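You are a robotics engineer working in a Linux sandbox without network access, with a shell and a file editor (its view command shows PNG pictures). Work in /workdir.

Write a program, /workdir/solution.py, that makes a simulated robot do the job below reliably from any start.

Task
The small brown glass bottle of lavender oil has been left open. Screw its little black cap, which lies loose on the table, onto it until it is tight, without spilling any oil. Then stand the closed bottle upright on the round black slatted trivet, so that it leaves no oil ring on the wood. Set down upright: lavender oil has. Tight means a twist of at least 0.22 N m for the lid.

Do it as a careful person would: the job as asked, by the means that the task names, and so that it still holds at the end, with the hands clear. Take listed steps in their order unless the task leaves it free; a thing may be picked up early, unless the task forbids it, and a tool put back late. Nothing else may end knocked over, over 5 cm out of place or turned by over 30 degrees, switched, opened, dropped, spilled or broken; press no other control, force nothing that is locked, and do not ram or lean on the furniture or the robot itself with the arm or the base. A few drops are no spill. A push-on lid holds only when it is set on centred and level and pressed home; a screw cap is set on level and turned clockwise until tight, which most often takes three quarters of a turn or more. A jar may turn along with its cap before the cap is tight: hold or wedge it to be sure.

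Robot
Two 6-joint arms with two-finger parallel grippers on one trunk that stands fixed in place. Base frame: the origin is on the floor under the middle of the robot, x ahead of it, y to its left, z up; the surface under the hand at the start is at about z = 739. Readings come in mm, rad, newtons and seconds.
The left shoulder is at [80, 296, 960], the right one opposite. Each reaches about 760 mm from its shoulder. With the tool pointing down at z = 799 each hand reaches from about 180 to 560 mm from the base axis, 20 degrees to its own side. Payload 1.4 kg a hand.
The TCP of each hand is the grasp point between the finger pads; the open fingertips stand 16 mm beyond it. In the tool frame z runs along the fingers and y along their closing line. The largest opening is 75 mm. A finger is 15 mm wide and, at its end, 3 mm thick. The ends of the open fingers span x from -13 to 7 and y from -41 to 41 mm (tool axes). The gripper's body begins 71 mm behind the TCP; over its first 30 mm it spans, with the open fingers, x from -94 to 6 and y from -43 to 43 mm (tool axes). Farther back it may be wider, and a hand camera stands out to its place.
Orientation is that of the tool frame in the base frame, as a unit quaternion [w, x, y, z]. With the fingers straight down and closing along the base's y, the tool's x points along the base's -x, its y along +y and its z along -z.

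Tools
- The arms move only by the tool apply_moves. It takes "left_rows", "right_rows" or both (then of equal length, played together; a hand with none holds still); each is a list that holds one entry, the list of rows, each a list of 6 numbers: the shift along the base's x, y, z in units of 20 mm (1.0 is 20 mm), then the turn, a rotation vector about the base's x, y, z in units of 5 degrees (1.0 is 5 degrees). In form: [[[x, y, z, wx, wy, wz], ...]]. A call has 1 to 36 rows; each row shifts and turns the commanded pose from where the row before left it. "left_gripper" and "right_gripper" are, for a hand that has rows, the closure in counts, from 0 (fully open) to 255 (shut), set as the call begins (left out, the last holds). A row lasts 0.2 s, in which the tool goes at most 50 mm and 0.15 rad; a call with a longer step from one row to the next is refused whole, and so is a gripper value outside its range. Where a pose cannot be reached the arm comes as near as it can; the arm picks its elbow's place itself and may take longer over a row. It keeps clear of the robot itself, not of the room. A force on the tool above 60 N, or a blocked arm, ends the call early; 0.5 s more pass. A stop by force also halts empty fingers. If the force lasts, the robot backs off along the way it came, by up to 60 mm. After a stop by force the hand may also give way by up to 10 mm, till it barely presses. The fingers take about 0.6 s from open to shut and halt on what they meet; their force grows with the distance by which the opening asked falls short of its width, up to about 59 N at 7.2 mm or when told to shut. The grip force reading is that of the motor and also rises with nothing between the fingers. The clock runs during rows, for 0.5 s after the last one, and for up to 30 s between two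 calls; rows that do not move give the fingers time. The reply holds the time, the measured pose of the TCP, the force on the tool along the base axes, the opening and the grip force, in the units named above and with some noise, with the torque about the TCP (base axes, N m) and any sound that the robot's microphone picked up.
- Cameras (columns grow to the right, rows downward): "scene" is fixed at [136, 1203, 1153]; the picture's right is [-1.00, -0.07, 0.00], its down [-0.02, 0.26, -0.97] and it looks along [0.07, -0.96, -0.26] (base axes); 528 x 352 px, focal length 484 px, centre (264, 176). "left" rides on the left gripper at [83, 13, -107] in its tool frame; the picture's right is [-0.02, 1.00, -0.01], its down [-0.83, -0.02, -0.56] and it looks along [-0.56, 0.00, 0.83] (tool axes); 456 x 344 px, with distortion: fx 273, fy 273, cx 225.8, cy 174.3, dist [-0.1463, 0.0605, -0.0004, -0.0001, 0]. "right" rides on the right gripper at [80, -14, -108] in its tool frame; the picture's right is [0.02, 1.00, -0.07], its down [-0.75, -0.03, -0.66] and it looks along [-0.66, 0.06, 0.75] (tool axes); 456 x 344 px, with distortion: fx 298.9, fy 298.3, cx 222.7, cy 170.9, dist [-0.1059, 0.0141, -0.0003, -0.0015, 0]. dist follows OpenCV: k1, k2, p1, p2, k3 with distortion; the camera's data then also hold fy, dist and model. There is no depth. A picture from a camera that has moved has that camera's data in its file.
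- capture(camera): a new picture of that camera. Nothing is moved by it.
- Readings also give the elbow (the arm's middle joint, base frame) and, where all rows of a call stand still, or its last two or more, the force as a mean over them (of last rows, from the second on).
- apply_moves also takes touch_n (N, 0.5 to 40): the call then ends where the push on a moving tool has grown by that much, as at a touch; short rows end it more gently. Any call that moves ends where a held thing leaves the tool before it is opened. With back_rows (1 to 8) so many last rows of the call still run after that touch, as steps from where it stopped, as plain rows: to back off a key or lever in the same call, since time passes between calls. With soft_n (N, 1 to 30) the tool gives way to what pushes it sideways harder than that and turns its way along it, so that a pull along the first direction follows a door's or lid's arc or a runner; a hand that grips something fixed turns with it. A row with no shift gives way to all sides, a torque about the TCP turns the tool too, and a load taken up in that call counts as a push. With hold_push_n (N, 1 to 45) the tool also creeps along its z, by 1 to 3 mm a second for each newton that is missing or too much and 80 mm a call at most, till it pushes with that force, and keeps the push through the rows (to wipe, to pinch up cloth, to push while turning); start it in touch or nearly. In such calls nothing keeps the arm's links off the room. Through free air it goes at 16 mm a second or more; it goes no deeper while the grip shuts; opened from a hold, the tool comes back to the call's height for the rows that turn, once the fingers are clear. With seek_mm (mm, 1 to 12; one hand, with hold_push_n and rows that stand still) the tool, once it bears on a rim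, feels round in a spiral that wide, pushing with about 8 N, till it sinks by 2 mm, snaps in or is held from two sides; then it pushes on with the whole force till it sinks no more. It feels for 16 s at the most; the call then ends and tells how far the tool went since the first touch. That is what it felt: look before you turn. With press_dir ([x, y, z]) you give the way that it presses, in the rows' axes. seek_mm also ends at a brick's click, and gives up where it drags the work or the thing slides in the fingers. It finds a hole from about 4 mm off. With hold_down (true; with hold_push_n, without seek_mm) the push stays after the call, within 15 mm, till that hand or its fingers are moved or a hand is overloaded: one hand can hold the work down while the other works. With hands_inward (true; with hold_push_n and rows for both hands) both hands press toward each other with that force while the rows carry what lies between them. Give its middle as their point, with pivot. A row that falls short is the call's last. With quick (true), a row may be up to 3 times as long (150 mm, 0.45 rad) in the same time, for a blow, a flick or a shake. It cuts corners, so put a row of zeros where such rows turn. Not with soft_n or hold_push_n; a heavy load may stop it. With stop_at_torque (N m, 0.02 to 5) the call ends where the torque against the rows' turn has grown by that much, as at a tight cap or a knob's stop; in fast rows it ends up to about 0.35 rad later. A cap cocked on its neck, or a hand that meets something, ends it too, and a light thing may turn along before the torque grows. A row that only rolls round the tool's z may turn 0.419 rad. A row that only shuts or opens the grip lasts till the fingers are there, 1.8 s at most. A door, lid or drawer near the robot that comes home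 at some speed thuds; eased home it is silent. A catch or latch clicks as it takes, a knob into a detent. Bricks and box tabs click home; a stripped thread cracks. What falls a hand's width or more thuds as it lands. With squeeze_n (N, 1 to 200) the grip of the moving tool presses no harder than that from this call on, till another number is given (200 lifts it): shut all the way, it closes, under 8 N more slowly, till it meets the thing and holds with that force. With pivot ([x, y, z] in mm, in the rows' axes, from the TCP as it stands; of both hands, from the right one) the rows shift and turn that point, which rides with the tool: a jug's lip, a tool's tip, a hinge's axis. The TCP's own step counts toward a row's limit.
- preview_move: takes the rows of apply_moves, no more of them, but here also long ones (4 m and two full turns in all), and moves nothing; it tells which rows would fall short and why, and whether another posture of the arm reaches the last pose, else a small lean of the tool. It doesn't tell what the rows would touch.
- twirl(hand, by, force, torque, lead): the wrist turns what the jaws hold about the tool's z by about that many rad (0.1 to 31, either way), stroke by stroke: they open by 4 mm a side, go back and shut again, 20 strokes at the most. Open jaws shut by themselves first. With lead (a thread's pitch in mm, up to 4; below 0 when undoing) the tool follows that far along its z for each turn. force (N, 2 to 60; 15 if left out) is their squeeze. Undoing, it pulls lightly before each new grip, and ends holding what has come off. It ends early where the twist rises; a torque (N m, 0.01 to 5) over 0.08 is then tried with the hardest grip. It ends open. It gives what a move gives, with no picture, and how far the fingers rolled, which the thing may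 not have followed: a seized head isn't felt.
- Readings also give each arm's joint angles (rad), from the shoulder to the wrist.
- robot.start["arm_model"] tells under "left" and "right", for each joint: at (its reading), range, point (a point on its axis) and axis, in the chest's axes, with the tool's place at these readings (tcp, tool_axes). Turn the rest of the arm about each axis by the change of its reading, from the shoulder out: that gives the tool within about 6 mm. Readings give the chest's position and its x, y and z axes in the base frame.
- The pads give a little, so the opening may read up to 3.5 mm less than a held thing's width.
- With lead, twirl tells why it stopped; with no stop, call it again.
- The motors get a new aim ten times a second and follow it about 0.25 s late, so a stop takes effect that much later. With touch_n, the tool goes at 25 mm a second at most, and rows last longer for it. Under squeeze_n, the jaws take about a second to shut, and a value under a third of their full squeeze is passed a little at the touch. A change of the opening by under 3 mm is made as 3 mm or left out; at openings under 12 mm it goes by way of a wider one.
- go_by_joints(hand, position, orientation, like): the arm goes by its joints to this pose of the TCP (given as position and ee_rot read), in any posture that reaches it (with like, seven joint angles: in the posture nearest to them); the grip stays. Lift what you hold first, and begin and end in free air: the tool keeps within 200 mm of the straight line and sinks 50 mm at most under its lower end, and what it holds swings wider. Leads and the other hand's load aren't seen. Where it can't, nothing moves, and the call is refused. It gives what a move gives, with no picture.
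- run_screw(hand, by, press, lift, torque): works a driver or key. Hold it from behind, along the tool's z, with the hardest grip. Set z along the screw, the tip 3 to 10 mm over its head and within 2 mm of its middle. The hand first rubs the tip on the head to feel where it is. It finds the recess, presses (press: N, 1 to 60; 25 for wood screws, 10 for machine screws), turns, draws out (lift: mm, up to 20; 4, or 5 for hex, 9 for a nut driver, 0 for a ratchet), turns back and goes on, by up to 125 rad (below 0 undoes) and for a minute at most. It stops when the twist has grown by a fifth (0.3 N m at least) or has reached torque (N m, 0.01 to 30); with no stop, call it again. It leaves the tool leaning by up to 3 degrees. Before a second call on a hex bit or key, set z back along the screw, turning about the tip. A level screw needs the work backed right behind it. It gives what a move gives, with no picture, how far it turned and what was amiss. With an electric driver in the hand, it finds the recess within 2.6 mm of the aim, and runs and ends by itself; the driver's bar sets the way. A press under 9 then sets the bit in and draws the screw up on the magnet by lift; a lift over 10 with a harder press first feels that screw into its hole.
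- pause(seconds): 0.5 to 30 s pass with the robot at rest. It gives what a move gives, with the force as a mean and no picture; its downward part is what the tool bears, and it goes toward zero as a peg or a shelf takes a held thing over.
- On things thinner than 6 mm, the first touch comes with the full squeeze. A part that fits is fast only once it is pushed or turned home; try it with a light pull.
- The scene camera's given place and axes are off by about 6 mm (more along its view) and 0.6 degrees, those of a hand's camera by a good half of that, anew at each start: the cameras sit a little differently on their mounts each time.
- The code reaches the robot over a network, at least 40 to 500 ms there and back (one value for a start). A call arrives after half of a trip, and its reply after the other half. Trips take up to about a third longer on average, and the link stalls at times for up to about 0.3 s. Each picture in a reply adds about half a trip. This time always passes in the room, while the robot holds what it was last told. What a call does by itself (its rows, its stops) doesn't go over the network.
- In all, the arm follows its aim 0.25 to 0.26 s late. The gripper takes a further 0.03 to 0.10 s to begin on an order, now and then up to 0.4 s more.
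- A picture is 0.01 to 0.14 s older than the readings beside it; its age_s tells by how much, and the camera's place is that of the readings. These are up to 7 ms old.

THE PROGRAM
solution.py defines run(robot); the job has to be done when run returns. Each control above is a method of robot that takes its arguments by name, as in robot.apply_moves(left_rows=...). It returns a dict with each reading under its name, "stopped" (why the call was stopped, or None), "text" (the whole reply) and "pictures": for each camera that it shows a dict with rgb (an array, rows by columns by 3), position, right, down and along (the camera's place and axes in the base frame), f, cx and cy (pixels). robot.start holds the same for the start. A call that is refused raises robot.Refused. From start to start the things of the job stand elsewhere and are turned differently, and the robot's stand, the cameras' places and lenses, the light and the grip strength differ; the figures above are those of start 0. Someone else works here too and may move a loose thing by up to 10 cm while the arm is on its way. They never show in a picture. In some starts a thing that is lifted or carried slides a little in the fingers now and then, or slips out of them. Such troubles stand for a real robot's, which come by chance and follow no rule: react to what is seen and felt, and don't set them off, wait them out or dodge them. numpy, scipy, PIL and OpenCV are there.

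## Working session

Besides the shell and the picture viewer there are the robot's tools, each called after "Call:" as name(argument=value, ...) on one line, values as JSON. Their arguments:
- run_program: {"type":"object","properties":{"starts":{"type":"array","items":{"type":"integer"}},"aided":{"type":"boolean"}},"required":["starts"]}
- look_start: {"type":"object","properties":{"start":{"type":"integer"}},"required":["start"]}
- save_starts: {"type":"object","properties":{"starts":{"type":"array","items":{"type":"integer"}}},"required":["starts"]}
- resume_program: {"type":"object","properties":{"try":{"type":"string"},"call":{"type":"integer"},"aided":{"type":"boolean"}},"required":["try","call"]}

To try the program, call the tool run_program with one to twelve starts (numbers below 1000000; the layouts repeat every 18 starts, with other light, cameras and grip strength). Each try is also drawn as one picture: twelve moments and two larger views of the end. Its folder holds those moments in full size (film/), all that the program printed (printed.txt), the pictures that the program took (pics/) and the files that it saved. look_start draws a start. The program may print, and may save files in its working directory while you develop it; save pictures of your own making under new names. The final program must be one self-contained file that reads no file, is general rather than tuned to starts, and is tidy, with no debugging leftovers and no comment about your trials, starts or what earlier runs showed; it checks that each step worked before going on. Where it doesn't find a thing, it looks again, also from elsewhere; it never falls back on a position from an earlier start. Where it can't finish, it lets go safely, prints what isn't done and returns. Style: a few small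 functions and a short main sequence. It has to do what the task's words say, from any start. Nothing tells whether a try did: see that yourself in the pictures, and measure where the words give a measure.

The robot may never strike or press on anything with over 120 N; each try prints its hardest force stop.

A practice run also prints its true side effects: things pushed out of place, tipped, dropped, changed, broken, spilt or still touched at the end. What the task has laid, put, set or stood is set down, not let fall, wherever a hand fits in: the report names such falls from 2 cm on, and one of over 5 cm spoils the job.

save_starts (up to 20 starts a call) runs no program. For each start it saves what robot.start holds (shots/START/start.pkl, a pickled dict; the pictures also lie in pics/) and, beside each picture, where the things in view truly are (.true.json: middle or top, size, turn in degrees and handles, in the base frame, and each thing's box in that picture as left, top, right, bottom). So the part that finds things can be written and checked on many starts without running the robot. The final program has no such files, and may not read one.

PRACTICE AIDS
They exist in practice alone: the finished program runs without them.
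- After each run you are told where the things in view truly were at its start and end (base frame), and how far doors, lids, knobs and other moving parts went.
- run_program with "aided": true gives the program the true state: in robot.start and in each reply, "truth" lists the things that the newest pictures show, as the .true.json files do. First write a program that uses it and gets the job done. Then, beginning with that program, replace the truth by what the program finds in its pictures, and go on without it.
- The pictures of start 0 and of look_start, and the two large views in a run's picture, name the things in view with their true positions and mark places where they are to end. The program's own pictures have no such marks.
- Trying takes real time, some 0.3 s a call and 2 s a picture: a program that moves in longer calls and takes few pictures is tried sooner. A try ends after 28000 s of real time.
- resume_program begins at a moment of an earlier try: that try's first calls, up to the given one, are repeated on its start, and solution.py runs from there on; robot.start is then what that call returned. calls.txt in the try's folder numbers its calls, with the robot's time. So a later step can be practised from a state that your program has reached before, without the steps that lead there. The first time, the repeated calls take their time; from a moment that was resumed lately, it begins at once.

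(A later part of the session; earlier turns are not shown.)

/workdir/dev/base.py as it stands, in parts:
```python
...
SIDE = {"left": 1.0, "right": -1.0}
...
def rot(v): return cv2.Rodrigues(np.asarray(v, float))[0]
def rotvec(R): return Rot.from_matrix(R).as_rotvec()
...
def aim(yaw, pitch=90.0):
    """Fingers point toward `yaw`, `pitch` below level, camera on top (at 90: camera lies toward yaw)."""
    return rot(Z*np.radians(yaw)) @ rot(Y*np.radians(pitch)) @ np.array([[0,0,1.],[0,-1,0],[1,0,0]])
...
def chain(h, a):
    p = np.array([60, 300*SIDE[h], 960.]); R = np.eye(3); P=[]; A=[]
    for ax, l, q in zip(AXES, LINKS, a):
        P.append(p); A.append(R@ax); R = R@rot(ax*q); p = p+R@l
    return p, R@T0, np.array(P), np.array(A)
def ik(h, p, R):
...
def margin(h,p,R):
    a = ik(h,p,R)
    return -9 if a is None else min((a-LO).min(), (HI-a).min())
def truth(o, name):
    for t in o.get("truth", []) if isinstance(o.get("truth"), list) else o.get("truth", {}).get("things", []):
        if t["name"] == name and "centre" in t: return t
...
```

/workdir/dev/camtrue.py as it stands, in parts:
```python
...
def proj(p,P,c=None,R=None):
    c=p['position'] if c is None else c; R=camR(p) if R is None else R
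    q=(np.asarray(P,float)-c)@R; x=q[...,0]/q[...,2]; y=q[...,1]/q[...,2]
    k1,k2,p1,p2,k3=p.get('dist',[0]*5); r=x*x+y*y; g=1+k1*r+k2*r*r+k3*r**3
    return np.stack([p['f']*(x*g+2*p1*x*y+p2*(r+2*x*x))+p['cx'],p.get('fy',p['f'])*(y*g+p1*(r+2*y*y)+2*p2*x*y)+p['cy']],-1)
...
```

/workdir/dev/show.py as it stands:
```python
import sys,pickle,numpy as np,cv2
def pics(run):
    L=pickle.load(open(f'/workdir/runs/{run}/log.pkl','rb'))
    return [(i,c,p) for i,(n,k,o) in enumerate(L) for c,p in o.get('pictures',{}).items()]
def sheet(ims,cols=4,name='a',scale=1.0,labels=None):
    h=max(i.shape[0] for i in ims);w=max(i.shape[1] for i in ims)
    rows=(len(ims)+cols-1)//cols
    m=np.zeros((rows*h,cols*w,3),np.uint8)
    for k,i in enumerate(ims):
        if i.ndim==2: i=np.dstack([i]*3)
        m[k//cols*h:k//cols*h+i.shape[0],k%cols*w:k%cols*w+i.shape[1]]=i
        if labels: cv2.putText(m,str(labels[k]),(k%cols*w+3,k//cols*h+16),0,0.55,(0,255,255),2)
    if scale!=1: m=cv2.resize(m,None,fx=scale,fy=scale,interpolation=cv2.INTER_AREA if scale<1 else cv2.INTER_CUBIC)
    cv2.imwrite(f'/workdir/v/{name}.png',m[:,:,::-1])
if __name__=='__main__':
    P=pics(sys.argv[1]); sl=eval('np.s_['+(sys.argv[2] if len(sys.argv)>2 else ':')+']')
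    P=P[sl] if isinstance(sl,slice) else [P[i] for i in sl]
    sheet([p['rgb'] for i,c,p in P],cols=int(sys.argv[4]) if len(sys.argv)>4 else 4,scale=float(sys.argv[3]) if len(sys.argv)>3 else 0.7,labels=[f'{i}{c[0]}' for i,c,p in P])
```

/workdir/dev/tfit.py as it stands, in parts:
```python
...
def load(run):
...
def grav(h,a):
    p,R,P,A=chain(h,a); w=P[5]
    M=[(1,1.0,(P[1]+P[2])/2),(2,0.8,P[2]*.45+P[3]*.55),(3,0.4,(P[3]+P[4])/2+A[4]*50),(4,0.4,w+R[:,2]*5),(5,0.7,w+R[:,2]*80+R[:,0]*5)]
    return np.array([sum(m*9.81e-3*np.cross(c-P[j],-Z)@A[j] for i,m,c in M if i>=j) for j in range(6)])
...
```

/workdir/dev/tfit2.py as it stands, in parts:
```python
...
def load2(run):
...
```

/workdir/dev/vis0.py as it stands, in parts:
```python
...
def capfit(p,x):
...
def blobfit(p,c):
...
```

```bash
cd /workdir
cat > dev/arm.py <<'EOF'
DEAD = np.radians([.25,.7,.8,.5,.35,.35])
def model(h, a, x):
    """true tcp pose from read angles; x = base shift(3), base rot(2), offsets(6) in deg"""
    p,R,P,A = chain(h,a); c = P[5]+R[:,2]*55
    sag = np.zeros(6)
    for j in (3,4): 
        g = 1.15*9.81e-3*np.cross(c-P[j],-Z)@A[j]; sag[j] = SAG[j-3]*g+0.11*np.tanh(g/.03)
    p,R,P,A = chain(h,a+np.radians(x[5:11]+sag)); B = rot(np.radians([x[3],x[4],0]))
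    return P[0]+x[:3]+B@(p-P[0]), B@R
SAG=[.6,.6]
class Arm:
    def __init__(s, r, h, x=None):
        s.r=r; s.h=h; s.x=np.zeros(11) if x is None else np.array(x,float); s.cmd=pose(r.last,h)
    def read(s): return pose(s.r.last,s.h)
    def pose(s): return model(s.h, ik(s.h,*s.read()), s.x)
    def inv(s,p,R):
        q,Q=p,R
        for _ in range(4):
            t,T=model(s.h,ik(s.h,q,Q),s.x); q=q+p-t; Q=R@T.T@Q
        return q,Q
    def get(s,k): return np.array(s.r.last[s.h+'_'+k])
    def send(s, poses, rest=1, **k):
        rows=[]
        for p,R in poses:
            rows.append([float(v) for v in np.r_[(p-s.cmd[0])/20,np.degrees(rotvec(R@s.cmd[1].T))/5]]); s.cmd=(p,R)
        rows+=[[0.]*6]*rest
        if 'gripper' in k: k[s.h+'_gripper']=k.pop('gripper')
        for j in range(0,len(rows),36):
            o=s.r.apply_moves(**{s.h+'_rows':[rows[j:j+36]]},**k)
            ex=extra(o)
            if o['stopped'] or ex: print('!!',s.h,o['stopped'],ex)
            if o['stopped']: s.cmd=s.read(); break
        return o
    def line(s,p,R,step=25.,turn=.12,**k):
        p0,R0=s.cmd; w=rotvec(R@R0.T); n=int(max(1,np.ceil(np.linalg.norm(p-p0)/step),np.ceil(np.linalg.norm(w)/turn)))
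        return s.send([(p0+(p-p0)*t,rot(w*t)@R0) for t in np.arange(1,n+1)/n],**k)
    def go(s,p,R,fine=0,v=False,**k):
        q,Q=s.inv(np.array(p,float),R); o=s.line(q,Q,**k); want=ik(s.h,q,Q)
        for i in range(fine):
            if v: print('   fine',s.read()[0]-q,np.degrees(rotvec(s.read()[1]@Q.T)))
            if np.abs(s.read()[0]-q).max()<.4: break
            a=ik(s.h,*s.read()); lag=ik(s.h,*s.cmd)-a; e=want-a
            lag=np.where((np.abs(e)>np.radians(.08))&(lag*np.sign(e)<.6*DEAD),.7*DEAD*np.sign(e),lag)
            o=s.line(*chain(s.h,want+lag)[:2])
        if v: print('   end ',s.read()[0]-q,np.degrees(rotvec(s.read()[1]@Q.T)))
        return o
    def grip(s,mm,**k): return s.send([],gripper=int(round(255*(1-mm/75))),**k)
def extra(o): return [l for l in o['text'].split('\n') if not l.startswith(('left_','right_','time','chest','taken','right joints','left joints'))]
EOF
cat > dev/e2.py <<'EOF'
def pick(r,a,yaw):
    h=a.h
    c=np.array(truth(r.capture(camera="scene"),"lid")["centre"])-[0,0,9]; R=aim(yaw)
    a.go(c+[20,0,190],R)
    for H in (110,60,40):
        a.go(c+[0,0,H],R,3,v=H==40)
        o=r.capture(camera=h); p=dict(o["pictures"][h]); q,Q=a.read(); t,T=a.pose(); D=T@Q.T
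        p['position']=t+D@(p['position']-q)
        for k in ('right','down','along'): p[k]=D@p[k]
        c=capfit(p,blobfit(p,c))
    a.go(c+[0,0,22]+R[:,0]*5,R,2)
    r.capture(camera=h)
    o=a.grip(0); print(o[h+"_opening"])
    r.capture(camera=h)
    p=a.pose()[0]
    a.go(p+[20,0,150],R); return p,R
def tour(r,a):
    h=a.h; rng=np.random.default_rng(2); n=0; s=SIDE[h]
    while n<26:
        p=rng.uniform([290,-60,830],[450,250,1000])*[1,s,1]
        if h=="right": p[1]=rng.uniform(-120,130)
        R=rot(rng.normal(size=3)*[.4,.4,0])@aim(rng.uniform(70,290))
        p0,R0=a.cmd; w=rotvec(R@R0.T)
        pts=np.array([[-100,40,-45],[-100,-40,-45],[100,0,-110],[0,0,16]])
        ok=True
        for t in np.linspace(0.1,1,10):
            Rt=rot(w*t)@R0; pt=p0+(p-p0)*t; q=pts@Rt.T+pt
            ok&=margin(h,pt,Rt)>0.03 and q[:,2].min()>865 and q[:,1].min()>-230 and q[:,0].min()>180
        if not ok: continue
        n+=1
        a.line(p,R); o=r.capture(camera=h)
def main(r):
    A={h:Arm(r,h) for h in SIDE}
    for h,o,yaw in (("right","left",235),("left","right",200)):
        A[o].go([280,330*SIDE[o],990.],aim(180)); a=A[h]
        p,R=pick(r,a,yaw); tour(r,a)
        a.go(p+[30,0,180],aim(180)); a.go(p+[0,0,100],R); a.go(p+[0,0,8],R,2); a.go(p+[0,0,-3],R)
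        a.grip(50); a.grip(75); a.go(p+[20,0,200],R)
EOF
cat dev/base.py dev/vis0.py dev/arm.py dev/e2.py > solution.py
```

```text
(no output)
```

Call:
run_program(starts=[7,13,14,16], aided=true)

```text
start 7: the program ran to its end; ended at 232 s after 163 calls; force stops 0; side effects: lavender oil/cap is still touched; picture: runs/008_start7/film.png
truly, at the start (base frame, mm): lavender oil bottle middle [344.0, -199.0, 783.0], turned 133.0 degrees; trivet top [312.0, 45.0, 762.0], turned -82.0 degrees; trivet middle [312.0, 45.0, 752.0], turned -82.0 degrees; lid middle [264.0, -117.0, 752.0], turned 49.0 degrees; wooden spoon middle [579.0, -352.0, 905.0], turned -146.0 degrees; small cooking pot middle [535.0, -359.0, 854.0], turned 90.0 degrees; glass water bottle middle [245.0, -578.0, 887.0], turned 66.0 degrees; double hot plate cord middle [572.0, -122.0, 752.0]; double hot plate plug middle [614.0, -5.0, 795.0], turned 0.0 degrees; double hot plate middle [553.0, -501.0, 776.0], turned 97.0 degrees; plant oils leaflet middle [-13.0, -436.0, 743.0], its own corners [[68.0, -551.0, 743.0], [111.0, -371.0, 743.0], [-93.0, -322.0, 743.0], [-136.0, -502.0, 743.0]], 100% lying open
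truly, at the end (base frame, mm): lavender oil bottle middle [344.0, -199.0, 783.0], turned 133.0 degrees; trivet top [312.0, 45.0, 762.0], turned -82.0 degrees; lid middle [404.0, 35.0, 960.0], turned 49.0 degrees; trivet middle [312.0, 45.0, 752.0], turned -82.0 degrees; glass water bottle middle [245.0, -578.0, 887.0], turned 66.0 degrees; wooden spoon middle [579.0, -352.0, 905.0], turned -146.0 degrees; small cooking pot middle [535.0, -359.0, 854.0], turned 90.0 degrees; double hot plate cord middle [572.0, -122.0, 752.0]; double hot plate middle [553.0, -501.0, 776.0], turned 97.0 degrees; plant oils leaflet middle [-13.0, -436.0, 743.0], its own corners [[68.0, -551.0, 743.0], [111.0, -371.0, 743.0], [-93.0, -322.0, 743.0], [-136.0, -502.0, 743.0]], 100% lying open; jam jar middle [582.0, 380.0, 804.0], turned 135.0 degrees; wooden spoon middle [599.0, -617.0, 905.0], turned -152.0 degrees
truly, parts that move: spray button slides from 0 (shut) to 5 (open) mm: -0 at the start, -0 to -0 on the way, -0 at the end; right heat knob turns from 0 (shut) to 130 (open) degrees: 0 at the start, 0 to 0 on the way, 0 at the end
   fine [1.45 3.21 2.56] [ 0.26 -0.51 -0.08]
   fine [-1.15 -1.59 -2.24] [-0.06  0.36 -0.08]
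   fine [-0.25 -0.19 -0.44] [-0.26 -0.    0.03]
   end  [-0.55 -0.69 -1.54] [-0.    0.26 -0.23]
22.6
!! left None ['left hand out of reach, approached as far as the arm can: row 19 (row 19: joint 4 at its end (1 is at the shoulder); short by 10.0 mm and 0.0 rad)']
   fine [-2.93 11.92 -4.41] [ 0.5   0.44 -0.66]
   fine [ 1.77 -0.98  6.99] [-1.03 -0.76  0.28]
   fine [-0.03 -0.98  2.69] [-0.3  -0.29 -0.89]
   end  [ 1.17  1.62 -1.91] [ 0.34  0.06 -0.3 ]
22.4
py", line 196, in main
    a.go(p+[30,0,180],aim(180)); a.go(p+[0,0,100],R); a.go(p+[0,0,8],R,2); a.go(p+[0,0,-3],R)
    ~~~~^^^^^^^^^^^^^^^^^^^^^^^
  File "solution.py", line 149, in go
    q,Q=s.inv(np.array(p,float),R); o=s.line(q,Q,**k); want=ik(s.h,q,Q)
        ~~~~~^^^^^^^^^^^^^^^^^^^^^
  File "solution.py", line 130, in inv
    t,T=model(s.h,ik(s.h,q,Q),s.x); q=q+p-t; Q=R@T.T@Q
        ~~~~~^^^^^^^^^^^^^^^^^^^^^
  File "solution.py", line 115, in model
    p,R,P,A = chain(h,a); c = P[5]+R[:,2]*55
              ~~~~~^^^^^
  File "solution.py", line 45, in chain
    for ax, l, q in zip(AXES, LINKS, a):
                    ~~~^^^^^^^^^^^^^^^^
TypeError: 'NoneType' object is not iterable

start 13: the program ran to its end; ended at 216 s after 163 calls; force stops 0; side effects: lavender oil/cap is still touched; picture: runs/008_start13/film.png
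truly, at the start (base frame, mm): lavender oil bottle middle [384.0, 64.0, 783.0], turned -7.0 degrees; trivet top [228.0, 362.0, 761.0], turned 151.0 degrees; lid middle [246.0, -108.0, 752.0], turned 87.0 degrees; trivet middle [228.0, 362.0, 752.0], turned 151.0 degrees; jar lid middle [520.0, 465.0, 864.0], turned 111.0 degrees; double hot plate cord middle [551.0, -86.0, 752.0]; jam jar middle [520.0, 465.0, 804.0], turned 111.0 degrees; double hot plate plug middle [585.0, 33.0, 795.0], turned 3.0 degrees; small cooking pot middle [530.0, -325.0, 854.0], turned 93.0 degrees; wooden spoon middle [573.0, -316.0, 905.0], turned -143.0 degrees
truly, at the end (base frame, mm): lavender oil bottle middle [384.0, 64.0, 783.0], turned -7.0 degrees; lid middle [368.0, 147.0, 885.0], turned -20.0 degrees; double hot plate plug middle [585.0, 33.0, 795.0], turned 3.0 degrees; glass water bottle middle [260.0, -571.0, 887.0], turned 2.0 degrees; wooden spoon middle [573.0, -316.0, 905.0], turned -143.0 degrees; trivet middle [228.0, 362.0, 752.0], turned 151.0 degrees; small cooking pot middle [530.0, -325.0, 854.0], turned 93.0 degrees; double hot plate cord middle [551.0, -86.0, 752.0]; jar lid middle [520.0, 465.0, 864.0], turned 111.0 degrees; jam jar middle [520.0, 465.0, 804.0], turned 111.0 degrees; double hot plate middle [557.0, -465.0, 776.0], turned 101.0 degrees; wooden spoon middle [610.0, -578.0, 905.0], turned -148.0 degrees; spray bottle middle [413.0, -657.0, 785.0], turned 36.0 degrees; wide cooking pot middle [583.0, -606.0, 854.0], turned 93.0 degrees
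truly, parts that move: right heat knob turns from 0 (shut) to 130 (open) degrees: 0 at the start, 0 to 0 on the way, 0 at the end; spray button slides from 0 (shut) to 5 (open) mm: -0 at the start, -0 to -0 on the way, -0 at the end
   fine [1.82 2.08 3.53] [ 0.68 -0.55  0.03]
   fine [-1.28 -1.02 -1.97] [-0.41  0.3   0.03]
   fine [ 0.12 -0.52 -0.87] [ 0.    0.   -0.23]
   end  [0.52 0.88 1.83] [ 0.11 -0.2   0.18]
22.7
   fine [ 0.66 -4.91  7.49] [-1.18 -0.56  0.15]
   fine [-1.84  1.09 -3.31] [0.52 0.33 0.04]
   fine [-0.74  1.89 -2.91] [ 0.56  0.1  -0.3 ]
   end  [ 0.46  0.59 -2.11] [0.23 0.04 0.04]
22.4
py", line 196, in main
    a.go(p+[30,0,180],aim(180)); a.go(p+[0,0,100],R); a.go(p+[0,0,8],R,2); a.go(p+[0,0,-3],R)
    ~~~~^^^^^^^^^^^^^^^^^^^^^^^
  File "solution.py", line 149, in go
    q,Q=s.inv(np.array(p,float),R); o=s.line(q,Q,**k); want=ik(s.h,q,Q)
        ~~~~~^^^^^^^^^^^^^^^^^^^^^
  File "solution.py", line 130, in inv
    t,T=model(s.h,ik(s.h,q,Q),s.x); q=q+p-t; Q=R@T.T@Q
        ~~~~~^^^^^^^^^^^^^^^^^^^^^
  File "solution.py", line 115, in model
    p,R,P,A = chain(h,a); c = P[5]+R[:,2]*55
              ~~~~~^^^^^
  File "solution.py", line 45, in chain
    for ax, l, q in zip(AXES, LINKS, a):
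                    ~~~^^^^^^^^^^^^^^^^
TypeError: 'NoneType' object is not iterable

start 14: the program ran to its end; ended at 280 s after 171 calls; force stops 0; side effects: none; picture: runs/008_start14/film.png
truly, at the start (base frame, mm): lavender oil bottle middle [489.0, -94.0, 784.0], turned -171.0 degrees; trivet top [432.0, 211.0, 763.0], turned -54.0 degrees; trivet middle [432.0, 211.0, 753.0], turned -54.0 degrees; lid middle [271.0, -23.0, 753.0], turned 99.0 degrees; wooden spoon middle [579.0, -277.0, 906.0], turned -146.0 degrees; small cooking pot middle [536.0, -283.0, 855.0], turned 90.0 degrees; screw cap middle [257.0, -503.0, 1026.0], turned -22.0 degrees; double hot plate plug middle [613.0, 71.0, 796.0], turned 0.0 degrees; glass water bottle middle [257.0, -503.0, 888.0], turned -22.0 degrees; double hot plate cord middle [572.0, -46.0, 753.0]; jar lid middle [574.0, 457.0, 865.0], turned 87.0 degrees; double hot plate middle [554.0, -425.0, 777.0], turned 97.0 degrees
truly, at the end (base frame, mm): lavender oil bottle middle [489.0, -94.0, 784.0], turned -171.0 degrees; trivet top [432.0, 211.0, 763.0], turned -54.0 degrees; screw cap middle [257.0, -503.0, 1026.0], turned -22.0 degrees; lid middle [278.0, -25.0, 753.0], turned 99.0 degrees; glass water bottle middle [257.0, -503.0, 888.0], turned -22.0 degrees; wooden spoon middle [579.0, -277.0, 906.0], turned -146.0 degrees; small cooking pot middle [536.0, -283.0, 855.0], turned 90.0 degrees; trivet middle [432.0, 211.0, 753.0], turned -54.0 degrees; spray button middle [391.0, -613.0, 835.0], slid to -0.0 (shut 0.0, open 5.0); double hot plate cord middle [572.0, -46.0, 753.0]; double hot plate middle [554.0, -425.0, 777.0], turned 97.0 degrees; double hot plate plug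 middle [613.0, 71.0, 796.0], turned 0.0 degrees; spray bottle middle [391.0, -613.0, 786.0], turned 78.0 degrees; wooden spoon middle [600.0, -541.0, 906.0], turned -152.0 degrees; wide cooking pot middle [572.0, -567.0, 855.0], turned 90.0 degrees; right heat knob middle [666.0, -331.0, 772.0], turned to 0.0 degrees (shut 0.0, open 130.0)
truly, parts that move: right heat knob turns from 0 (shut) to 130 (open) degrees: 0 at the start, 0 to 0 on the way, 0 at the end; spray button slides from 0 (shut) to 5 (open) mm: -0 at the start, -0 to -0 on the way, -0 at the end
   fine [2.16 3.65 5.96] [ 0.94 -0.8   0.03]
   fine [-1.04 -1.95 -2.24] [-0.57  0.35 -0.08]
   fine [-0.54 -0.45 -2.04] [-0.21  0.15  0.03]
   end  [-0.34  0.75  0.96] [ 0.21 -0.15  0.03]
22.6
   fine [ 0.34 -0.43  4.89] [-0.5  -0.44  0.15]
   fine [-1.76  1.37 -2.01] [ 0.32  0.17 -0.3 ]
   fine [ 0.14  0.57 -0.01] [0.07 0.25 0.04]
   end  [-1.56  0.97 -2.11] [ 0.09  0.13 -0.08]
22.2

start 16: the program ran to its end; ended at 211 s after 163 calls; force stops 0; side effects: lavender oil/cap is still touched; picture: runs/008_start16/film.png
truly, at the start (base frame, mm): lavender oil bottle middle [398.0, -172.0, 782.0], turned 152.0 degrees; trivet top [286.0, 156.0, 760.0], turned -61.0 degrees; trivet middle [286.0, 156.0, 751.0], turned -61.0 degrees; lid middle [259.0, -122.0, 751.0], turned 143.0 degrees; wooden spoon middle [539.0, -403.0, 904.0], turned -153.0 degrees; small cooking pot middle [495.0, -404.0, 853.0], turned 83.0 degrees; double hot plate cord middle [559.0, -173.0, 751.0]; double hot plate plug middle [613.0, -61.0, 794.0], turned -7.0 degrees; double hot plate middle [497.0, -547.0, 775.0], turned 91.0 degrees
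truly, at the end (base frame, mm): lavender oil bottle middle [398.0, -172.0, 782.0], turned 152.0 degrees; trivet top [286.0, 156.0, 760.0], turned -61.0 degrees; lid middle [405.0, 20.0, 961.0], turned 152.0 degrees; wooden spoon middle [539.0, -403.0, 904.0], turned -153.0 degrees; small cooking pot middle [495.0, -404.0, 853.0], turned 83.0 degrees; trivet middle [286.0, 156.0, 751.0], turned -61.0 degrees; double hot plate plug middle [613.0, -61.0, 794.0], turned -7.0 degrees; double hot plate cord middle [559.0, -173.0, 751.0]; jar lid middle [636.0, 292.0, 863.0], turned 104.0 degrees; double hot plate middle [497.0, -547.0, 775.0], turned 91.0 degrees; jam jar middle [636.0, 292.0, 803.0], turned 104.0 degrees; wooden spoon middle [529.0, -668.0, 904.0], turned -159.0 degrees; plant oils leaflet middle [-58.0, -419.0, 742.0], its own corners [[9.0, -542.0, 742.0], [72.0, -368.0, 742.0], [-125.0, -297.0, 742.0], [-188.0, -471.0, 742.0]], 100% lying open; wide cooking pot middle [498.0, -690.0, 853.0], turned 83.0 degrees
truly, parts that move: spray button slides from 0 (shut) to 5 (open) mm: -0 at the start, -0 to -0 on the way, -0 at the end; right heat knob turns from 0 (shut) to 130 (open) degrees: 0 at the start, 0 to 0 on the way, 0 at the end
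   fine [2.21 2.66 3.79] [ 0.68 -0.55 -0.23]
   fine [-4.29 -2.34 -1.91] [-0.42  0.56  0.03]
   fine [-0.69 -0.54 -0.41] [-0.05  0.1  -0.08]
   end  [2.41 2.36 1.39] [ 0.36 -0.2   0.18]
22.0
   fine [-3.25  1.65  3.66] [-0.11 -0.02  0.04]
   fine [-0.35  1.25 -1.24] [0.21 0.15 0.17]
   fine [ 1.35 -1.25  0.16] [-0.21 -0.15 -0.3 ]
   end  [-2.45  4.65 -4.04] [0.73 0.48 0.04]
22.4
py", line 196, in main
    a.go(p+[30,0,180],aim(180)); a.go(p+[0,0,100],R); a.go(p+[0,0,8],R,2); a.go(p+[0,0,-3],R)
    ~~~~^^^^^^^^^^^^^^^^^^^^^^^
  File "solution.py", line 149, in go
    q,Q=s.inv(np.array(p,float),R); o=s.line(q,Q,**k); want=ik(s.h,q,Q)
        ~~~~~^^^^^^^^^^^^^^^^^^^^^
  File "solution.py", line 130, in inv
    t,T=model(s.h,ik(s.h,q,Q),s.x); q=q+p-t; Q=R@T.T@Q
        ~~~~~^^^^^^^^^^^^^^^^^^^^^
  File "solution.py", line 115, in model
    p,R,P,A = chain(h,a); c = P[5]+R[:,2]*55
              ~~~~~^^^^^
  File "solution.py", line 45, in chain
    for ax, l, q in zip(AXES, LINKS, a):
                    ~~~^^^^^^^^^^^^^^^^
TypeError: 'NoneType' object is not iterable
```

```bash
cd /workdir/dev; cat > tfit4.py <<'EOF'
from tfit2 import *
import json
exec(open('arm.py').read())
out={}
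print('   base xyz | rot xy | off0..5 | toolx toolz | sag1 sag2 sag3 sag4')
for run in sys.argv[1:]:
  D=load2(run)
  for h in D:
    if len(D[h])<20 or (run,h)==('007_start75','left'): continue
    G=np.array([grav(h,d[0]) for d in D[h]]); G[:,:3]-=G[:,:3].mean(0)
    sd=np.r_[15,15,15,1.5,1.5,[4]*6,30,30,.2,.3,1,1]
    def f(x):
        r=[]
        for d,g in zip(D[h],G):
            p,R=model(h,d[0]+np.radians(np.r_[-.14*d[4][0],x[13:17]*g[1:5],0]),x); r.append(p+R@[x[11],0,x[12]]-d[1])
        return np.r_[np.concatenate(r)/.4,x/sd]
    r=least_squares(f,np.zeros(17)); print(f'{run[4:]:8}{h[0]}',' '.join(f'{v:5.1f}' for v in r.x[:13]),r.x[13:],round(r.fun[:-17].std()*.4,2)); out[run+h]=r.x.tolist()
json.dump(out,open('calib.json','w'))
EOF
python3 tfit4.py 006_start21 007_start39 007_start57 007_start75 008_start7 008_start13 008_start14 008_start16
```

```text
   base xyz | rot xy | off0..5 | toolx toolz | sag1 sag2 sag3 sag4
start21 l   3.7   0.3  -0.6  -0.1  -1.2   0.0   0.9   0.4   0.4  -0.2   0.1   1.4   8.6 [ 0.03 -0.04 -0.08 -0.34] 0.35
start21 r  18.8  -1.4  -7.1  -0.4  -0.4  -0.2   0.3  -0.8   5.4   1.7  -3.8  14.0   8.5 [ 0.02 -0.17  0.11 -0.3 ] 0.59
start39 l   3.1   0.9   0.8  -0.2  -1.3  -0.1   1.1   0.5   0.1  -0.2   0.2  -2.9   7.8 [ 0.01 -0.02  0.05  0.44] 0.37
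start39 r  16.8  -3.3  -6.6   0.4  -1.7  -0.1   2.3  -1.6   5.5   1.5  -3.9   3.7   8.0 [-0.05 -0.13  0.25 -0.5 ] 0.78
start57 l   3.7   0.2  -2.0  -0.1  -1.1  -0.0   0.5   0.6   0.4  -0.1   0.1   0.6   6.2 [ 0.05 -0.   -0.4  -0.6 ] 0.39
start57 r  18.1  -2.6  -8.1   0.4  -1.6  -0.0   2.0  -1.5   5.8   1.5  -3.8   2.9   7.6 [-0.02 -0.23  0.25 -0.28] 0.85
start75 r  17.4  -2.1  -8.1   0.1  -1.1  -0.2   1.5  -1.3   5.7   1.6  -3.9   5.2   7.3 [-0.02 -0.16  0.06 -1.17] 0.73
start7  l   0.6   1.4  -1.3   0.4  -0.8   0.4   0.3   0.2  -0.1  -1.9   0.9   2.0   6.8 [ 0.04 -0.11 -0.21 -0.02] 0.37
start7  r   1.6  -0.1  -3.2  -0.0  -1.1   0.5   0.6   0.1   0.6  -1.7   3.2   2.9  13.8 [ 0.05  0.02 -0.22 -0.66] 0.35
start13 l   0.4  -4.0  -2.1  -0.2  -1.2  -0.9   1.0   0.0   0.1   3.2   1.1  -3.6   6.9 [ 0.04 -0.02 -0.31 -0.68] 0.3
start13 r  -2.2  -2.1  -3.4  -0.5  -0.4  -0.3  -0.3   0.3  -0.6   1.3   2.6  -5.1   7.5 [ 0.08 -0.   -0.51 -1.13] 0.32
start14 l  -4.8   0.9   1.0   0.0  -1.3   0.0   0.8   0.3  -1.5   0.1  -1.4   6.7   8.3 [ 0.04  0.05 -0.    0.97] 0.34
start14 r  -2.1   0.5  -1.2  -0.4  -0.4  -0.5   0.1  -0.3   0.0   1.2  -0.0  -3.1   7.2 [ 0.04 -0.17 -0.03 -0.19] 0.42
start16 l -10.5  -1.4  -0.8  -0.2  -1.2  -0.4   0.9  -0.2  -2.2   1.5  -1.3   2.9   6.9 [ 0.05 -0.02 -0.23 -0.34] 0.34
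start16 r   6.7   1.4  -4.1  -0.0  -1.2   0.3   0.6   0.2   1.5  -0.9  -0.3   7.6   6.3 [ 0.07 -0.   -0.28 -0.63] 0.41
```

```bash
cd /workdir
python3 - <<'EOF'
import json
c=json.load(open('/workdir/dev/calib.json'))
K={3:'007_start39',7:'008_start7',13:'008_start13',14:'008_start14',16:'008_start16'}
B={3:392,7:344,13:384,14:489,16:398}
s='CAL='+repr({B[k]:{h:[round(v,2) for v in c[K[k]+h][:11]] for h in ('left','right')} for k in K})+'''
def setup(r):
    o=r.capture(camera="scene"); b=truth(o,"lavender oil bottle"); k=min(CAL,key=lambda k:abs(k-b["centre"][0]))
    return Arm(r,"left",CAL[k]["left"]),Arm(r,"right",CAL[k]["right"]),np.array(b["centre"])-[0,0,40]
'''
open('/workdir/dev/cal.py','w').write(s)
EOF
cat > dev/e3.py <<'EOF'
def main(r):
    L,Rr,b=setup(r); tz=b[2]
    Rr.go([300,-250,980],aim(180))
    L.go([340,0,950],aim(230,80)); L.grip(30)
    xy=[320,10]
    for pit in (90,70,60,55,50,45,40,35,30):
        R=aim(225,pit); h=max(-(R@v)[2] for v in ([0,0,16],[-100,0,-45]))
        L.go([*xy,tz+h+25],R); L.go([*xy,tz+h+8],R); L.go([*xy,tz+h-12],R,step=4,rest=2)
        p,Q=L.pose(); print(pit,-Q[2],round(p[2]-tz,1),round(max(-(Q@v)[2] for v in ([0,0,16],[-100,0,-45])),1),L.get('force'))
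        L.go([*xy,tz+h+25],R)
    L.go([340,40,940],aim(225,60)); L.grip(75); L.go([330,60,900],aim(180))
    T=np.array([330,60,960.])
    for c,yaw,pit in (([330,-200,1060],90,100),):
        pass
    # drift of the reading at rest
    for i in range(4): print(L.read()[0]-L.cmd[0]); r.pause(seconds=1)
    for yaw in (90,180,270):
        L.go([400,100,900],aim(yaw if yaw<270 else 250)); r.capture(camera="scene")
    L.go([480,150,900],aim(90)); r.capture(camera="scene")
    L.go([480,150,900],aim(180)); r.capture(camera="scene")
    L.grip(24); r.capture(camera="scene")
    L.go([330,60,900],aim(180))
    for R,z in ((aim(180),770),(aim(240),770),(aim(90),770),(aim(180),830)):
        p0,R0=L.cmd; rows=[list(np.r_[(np.array([300,0,z])-p0)/20,np.degrees(rotvec(R@R0.T))/5])]+[[-.25,0,0,0,0,0]]*30
        print(r.preview_move(left_rows=[rows])['text'][:600])
EOF
cat dev/base.py dev/vis0.py dev/arm.py dev/cal.py dev/e3.py > solution.py
```

```text
(no output)
```

Call:
run_program(starts=[21], aided=true)

```text
start 21: the program ran to its end; ended at 90 s after 64 calls; force stops 0; side effects: none; picture: runs/009_start21/film.png
truly, at the start (base frame, mm): lavender oil bottle middle [392.0, -47.0, 776.0], turned -150.0 degrees; trivet top [301.0, 231.0, 754.0], turned -135.0 degrees; lid middle [251.0, -67.0, 745.0], turned 63.0 degrees; trivet middle [301.0, 231.0, 745.0], turned -135.0 degrees; wooden spoon middle [598.0, -272.0, 899.0], turned -139.0 degrees; small cooking pot middle [555.0, -283.0, 848.0], turned 97.0 degrees; double hot plate plug middle [588.0, 77.0, 789.0], turned 7.0 degrees; double hot plate cord middle [562.0, -44.0, 746.0]
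truly, at the end (base frame, mm): lavender oil bottle middle [392.0, -47.0, 776.0], turned -150.0 degrees; trivet top [301.0, 231.0, 754.0], turned -135.0 degrees; lid middle [251.0, -67.0, 745.0], turned 63.0 degrees; trivet middle [301.0, 231.0, 745.0], turned -135.0 degrees; double hot plate plug middle [588.0, 77.0, 789.0], turned 7.0 degrees; wooden spoon middle [598.0, -272.0, 899.0], turned -139.0 degrees; double hot plate cord middle [562.0, -44.0, 746.0]; small cooking pot middle [555.0, -283.0, 848.0], turned 97.0 degrees; glass water bottle middle [295.0, -558.0, 881.0], turned 17.0 degrees; double hot plate middle [591.0, -422.0, 769.0], turned 104.0 degrees; plant oils leaflet middle [22.0, -430.0, 737.0], its own corners [[116.0, -533.0, 737.0], [136.0, -349.0, 736.0], [-73.0, -327.0, 737.0], [-93.0, -510.0, 737.0]], 100% lying open
90 [-0.    0.01  1.  ] 16.7 16.0 [-0.7  2.   5.3]
70 [-0.35  0.01  0.94] 17.9 15.0 [-3.   2.8  6. ]
60 [-0.52 -0.    0.86] 18.1 13.7 [-4.3  4.5  7. ]
55 [-0.58 -0.    0.82] 18.1 20.8 [-4.5  1.9  3.7]
50 [-0.63 -0.    0.77] 22.1 28.7 [-2.9  0.8  0.9]
45 [-0.7  -0.01  0.71] 31.4 38.0 [-4.   0.2  1.1]
40 [-0.76 -0.01  0.65] 40.6 47.2 [-4.5  0.2  2.3]
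35 [-0.81 -0.    0.58] 48.6 55.4 [-3.7  0.5  2.8]
30 [-0.86 -0.    0.51] 57.4 63.5 [-2.6  0.2  2.9]
[ 2.3   0.82 -0.02]
[ 2.3   0.82 -0.02]
[ 2.3   0.82 -0.02]
[ 2.3   0.82 -0.02]
left hand would fall short: row 28, 29, 30, 31 (row 28: the arm would meet the robot's body; short by 5.0 mm and 0.0 rad; no clear posture reaches the last pose from here)
left hand would fall short: row 22, 23, 24, 25, 26, 27, 28, 29, 30, 31 (row 22: the arm would meet the robot's body; short by 5.0 mm and 0.0 rad; no clear posture reaches the last pose from here)
left hand would fall short: row 21, 22, 23, 24, 25, 26, 27, 28, 29, 30, 31 (row 21: the arm would meet the robot's body; short by 6.0 mm and 0.0 rad; no clear posture reaches the last pose from here)
left hand would fall short: row 28, 29, 30, 31 (row 28: the arm would meet the robot's body; short by 5.0 mm and 0.0 rad; no clear posture reaches the last pose from here)
```

```bash
cd /workdir/dev; cat > grid.py <<'EOF'
from camtrue import *
exec(open('arm.py').read()); exec(open('cal.py').read())
L=pickle.load(open('/workdir/runs/009_start21/log.pkl','rb')); ims=[]
S=[]
for n,k,o in L:
    if 'left_position' in o: last=o
    if n=='capture': S.append((last,o['pictures']['scene']))
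for i,ax,d in ((4,0,0),(5,1,-44),(6,1,-44)):
    last,p=S[i]; t,R=model('left',ik('left',*pose(last,'left')),np.array(CAL[392]['left']))
    k=2.2; rng=(-150,125) if ax==0 else (-80,80)
    zz,xx=np.mgrid[-290:30:1/k,rng[0]:rng[1]:1/k]
    P=t+zz[...,None]*R[:,2]+xx[...,None]*R[:,ax]+d*R[:,1-ax]; u=(proj(p,P)-.5).astype(np.float32)
    im=cv2.remap(p['rgb'],u[...,0],u[...,1],cv2.INTER_CUBIC); im=(255*(im/255.)**.55).astype(np.uint8)
    for z in range(-280,30,20):
        for x in range(-140,125,20):
            cv2.circle(im,(int((x-rng[0])*k),int((z+290)*k)),2 if x%100==0 and z%100==0 else 1,(255,0,0) if x==0 or z==0 else (0,255,255),-1)
    ims.append(im)
cv2.imwrite('/workdir/v/a.png',np.hstack(ims)[:,:,::-1])
# beam corners from scene views
def ray(p,u): d=p['along']+p['right']*(u[0]-264)/p['f']+p['down']*(u[1]-176)/p['f']; return d/np.linalg.norm(d)
def tri(obs):
    A=np.zeros((3,3));b=np.zeros(3)
    for s,u in obs:
        p=pickle.load(open(f'/workdir/shots/{s}/start.pkl','rb'))['pictures']['scene']; d=ray(p,u); M=np.eye(3)-np.outer(d,d); A+=M;b+=M@p['position']
    return np.linalg.solve(A,b)
print('left front top',tri([(0,(283,225)),(3,(432,191)),(9,(483,218)),(5,(257,268)),(15,(392,233)),(14,(356,286))]))
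print('left front bottom',tri([(0,(283,259)),(3,(430,217)),(9,(480,254)),(5,(257,302)),(15,(391,266)),(14,(355,318))]))
EOF
python3 grid.py
```

```text
left front top [161.55 438.95 861.16]
left front bottom [160.4  440.95 800.21]
```

View /workdir/v/a.png

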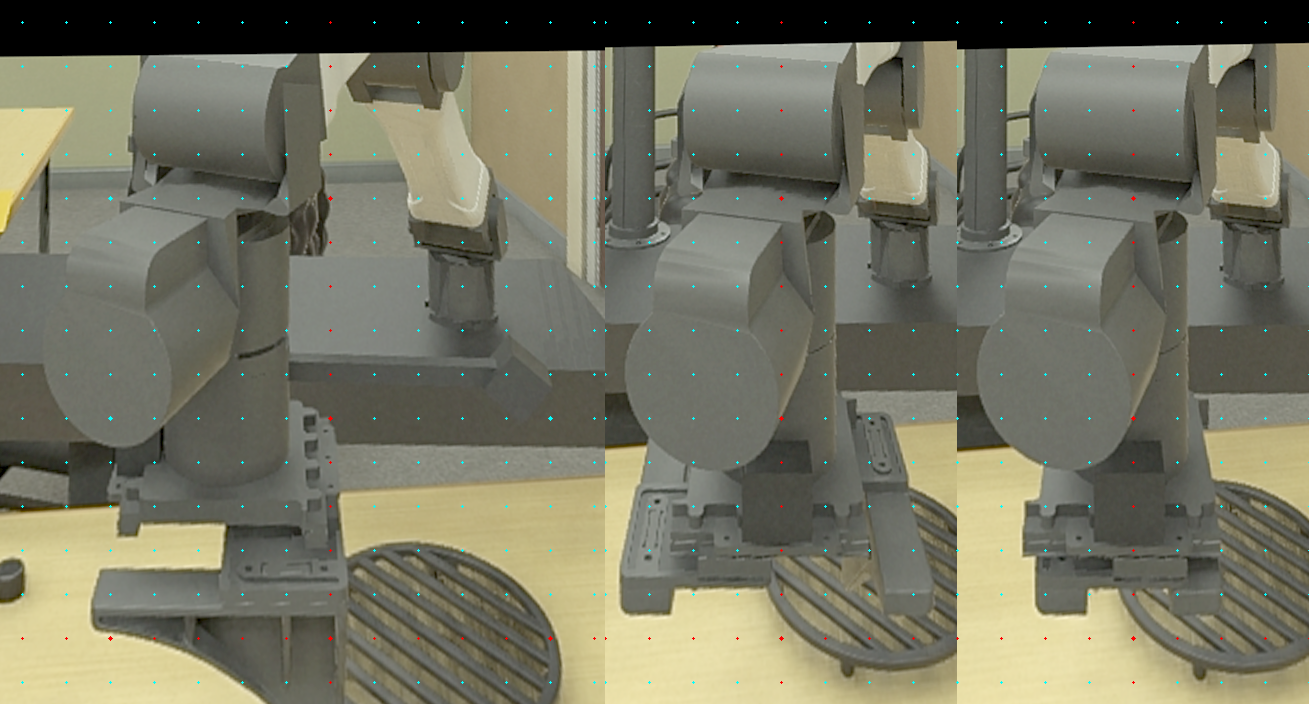

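```bash
cd /workdir
cat > dev/e4.py <<'EOF'
def st(r,tag,cam="left"):
    o=r.capture(camera=cam); b=truth(o,"lavender oil bottle"); c=truth(o,"lid"); l=r.last
    print(f'{tag:8}',l['time'],'B',b and (b['centre'],b['tilt'],b['yaw']),'C',c and (c['centre'],c.get('tilt'),c.get('yaw'),c.get('now')),'op',l['left_opening'],l['right_opening'],'F',l['right_force'],l['right_moment'])
    return b,c
def fine(a,p,R,n=3,**k):
    a.go(p,R,**k); q,Q=a.inv(np.array(p,float),R)
    for i in range(n):
        m,M=a.read()
        if np.abs(m-q).max()<.5: break
        a.line(a.cmd[0]+(q-m)*.9,rot(rotvec(Q@M.T)*.7)@a.cmd[1])
    print('   fine',i,a.read()[0]-q)
def main(r):
    L,R,b=setup(r); tz=b[2]
    c=np.array(truth(r.capture(camera="scene"),"lid")["centre"])
    Q=aim(235); R.go(c+[20,0,150],Q); R.grip(45); fine(R,c+[0,0,35],Q); R.line(R.cmd[0]-[0,0,25],R.cmd[1],step=8); R.grip(0); print(R.pose()[0]-c)
    R.go(c+[20,-60,150],aim(200))
    H=aim(240,42); p=b+[0,0,38]-H[:,2]*5; back=-H[:,2]*[1,1,0]*90
    L.go(p+back+[0,0,130],H); L.go(p+back+[0,0,15],H); L.go(p+[0,0,10],H); fine(L,p,H); st(r,'pre')
    L.grip(0,squeeze_n=20); st(r,'held')
    Q=aim(195); top=b+[0,0,80]
    R.go(top+[-30,-40,70],Q); R.go(top+[0,0,40],Q); B,C=st(r,'above',"right"); r.capture(camera="scene")
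    d=np.array(B['centre'])+[0,0,54]-C['centre']; fine(R,R.pose()[0]+d,Q); B,C=st(r,'near',"right"); st(r,'near')
    for w in (-1,1): print(r.preview_move(right_rows=[[[0,0,-.75,0,0,0]]+[[0,0,0,0,0,w]]*30])['text'])
    for i in range(6):
        R.line(R.cmd[0]-[0,0,4],R.cmd[1]); st(r,'down',"right")
    r.capture(camera="scene")
    for i in range(6):
        R.line(R.cmd[0],rot(-Z*np.radians(10))@R.cmd[1]); st(r,'turn',"right")
    r.capture(camera="scene")
    print(r.capture(camera="right")['truth'])
EOF
cat dev/base.py dev/vis0.py dev/arm.py dev/cal.py dev/e4.py > solution.py
```

```text
(no output)
```

Call:
run_program(starts=[21], aided=true)

```text
start 21: the program ran to its end; ended at 27 s after 25 calls; force stops 0; side effects: lavender oil is still touched; picture: runs/010_start21/film.png
truly, at the start (base frame, mm): lavender oil bottle middle [392.0, -47.0, 776.0], turned -150.0 degrees; trivet top [301.0, 231.0, 754.0], turned -135.0 degrees; lid middle [251.0, -67.0, 745.0], turned 63.0 degrees; trivet middle [301.0, 231.0, 745.0], turned -135.0 degrees; wooden spoon middle [598.0, -272.0, 899.0], turned -139.0 degrees; small cooking pot middle [555.0, -283.0, 848.0], turned 97.0 degrees; double hot plate plug middle [588.0, 77.0, 789.0], turned 7.0 degrees; double hot plate cord middle [562.0, -44.0, 746.0]
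truly, at the end (base frame, mm): lavender oil bottle middle [391.0, -47.0, 776.0], turned -150.0 degrees; trivet top [301.0, 231.0, 754.0], turned -135.0 degrees; lid middle [251.0, -67.0, 745.0], turned 63.0 degrees; double hot plate cord middle [562.0, -44.0, 746.0]; double hot plate plug middle [588.0, 77.0, 789.0], turned 7.0 degrees; trivet middle [301.0, 231.0, 745.0], turned -135.0 degrees; small cooking pot middle [555.0, -283.0, 848.0], turned 97.0 degrees; double hot plate middle [591.0, -422.0, 769.0], turned 104.0 degrees
!! right None ['right hand out of reach, approached as far as the arm can: row 1 (row 1: the arm would meet the other arm; short by 13.0 mm and 0.0 rad)']
!! right None ['right hand out of reach, approached as far as the arm can: row 1 (row 1: the arm would meet the other arm; short by 25.0 mm and 0.0 rad)']
!! right None ['right hand out of reach, approached as far as the arm can: row 1 (row 1: the arm would meet the other arm; short by 25.0 mm and 0.0 rad)']
!! right None ['right hand out of reach, approached as far as the arm can: row 1 (row 1: the arm would meet the other arm; short by 25.0 mm and 0.0 rad)']
   fine 2 [ 22.16  -1.07 107.65]
!! right None ['right hand out of reach, approached as far as the arm can: row 1 (row 1: the arm would meet the other arm; short by 6.0 mm and 0.0 rad)']
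[ 18.61  -0.41 141.49]
!! right None ['right hand out of reach, approached as far as the arm can: row 7 (row 7: joint 4 at its end (1 is at the shoulder); short by 13.0 mm and 0.017 rad)']
!! left None ['the left forearm leant on something, up to 14 N']
   fine 2 [-0.87  0.63 -2.33]
pre      21.0 B ([392.0, -47.0, 776.0], 0, -150.0) C ([251.0, -67.0, 745.0], 0, 63.0, None) op 75.0 0.0 F [-2.4, -3.4, -4.3] [0.18, -0.17, 0.07]
held     24.8 B ([391.0, -47.0, 776.0], 0, -150.0) C ([251.0, -67.0, 745.0], 0, 63.0, None) op 31.5 0.0 F [-3.1, -3.2, -5.4] [0.17, -0.2, 0.06]
!! right None ['right hand out of reach, approached as far as the arm can: row 1 (row 1: joint 4 at its end (1 is at the shoulder); short by 10.0 mm and 0.017 rad)']
above    27.1 B ([391.0, -47.0, 776.0], 0, -150.0) C ([251.0, -67.0, 745.0], 0, 63.0, None) op 31.5 0.0 F [-6.1, -5.9, -4.5] [0.14, -0.15, 0.06]
                 ~~~~^^^^^^^^^^^^^^^^^^^
  File "solution.py", line 169, in fine
    a.go(p,R,**k); q,Q=a.inv(np.array(p,float),R)
    ~~~~^^^^^^^^^
  File "solution.py", line 149, in go
    q,Q=s.inv(np.array(p,float),R); o=s.line(q,Q,**k); want=ik(s.h,q,Q)
        ~~~~~^^^^^^^^^^^^^^^^^^^^^
  File "solution.py", line 130, in inv
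    t,T=model(s.h,ik(s.h,q,Q),s.x); q=q+p-t; Q=R@T.T@Q
        ~~~~~^^^^^^^^^^^^^^^^^^^^^
  File "solution.py", line 115, in model
    p,R,P,A = chain(h,a); c = P[5]+R[:,2]*55
              ~~~~~^^^^^
  File "solution.py", line 45, in chain
    for ax, l, q in zip(AXES, LINKS, a):
                    ~~~^^^^^^^^^^^^^^^^
TypeError: 'NoneType' object is not iterable
```

```bash
cd /workdir && sed -i 's/    Q=aim(235); R.go/    L.go([350,220,960],aim(200,80)); Q=aim(235); R.go/' dev/e4.py && cat dev/base.py dev/vis0.py dev/arm.py dev/cal.py dev/e4.py > solution.py
```

```text
(no output)
```

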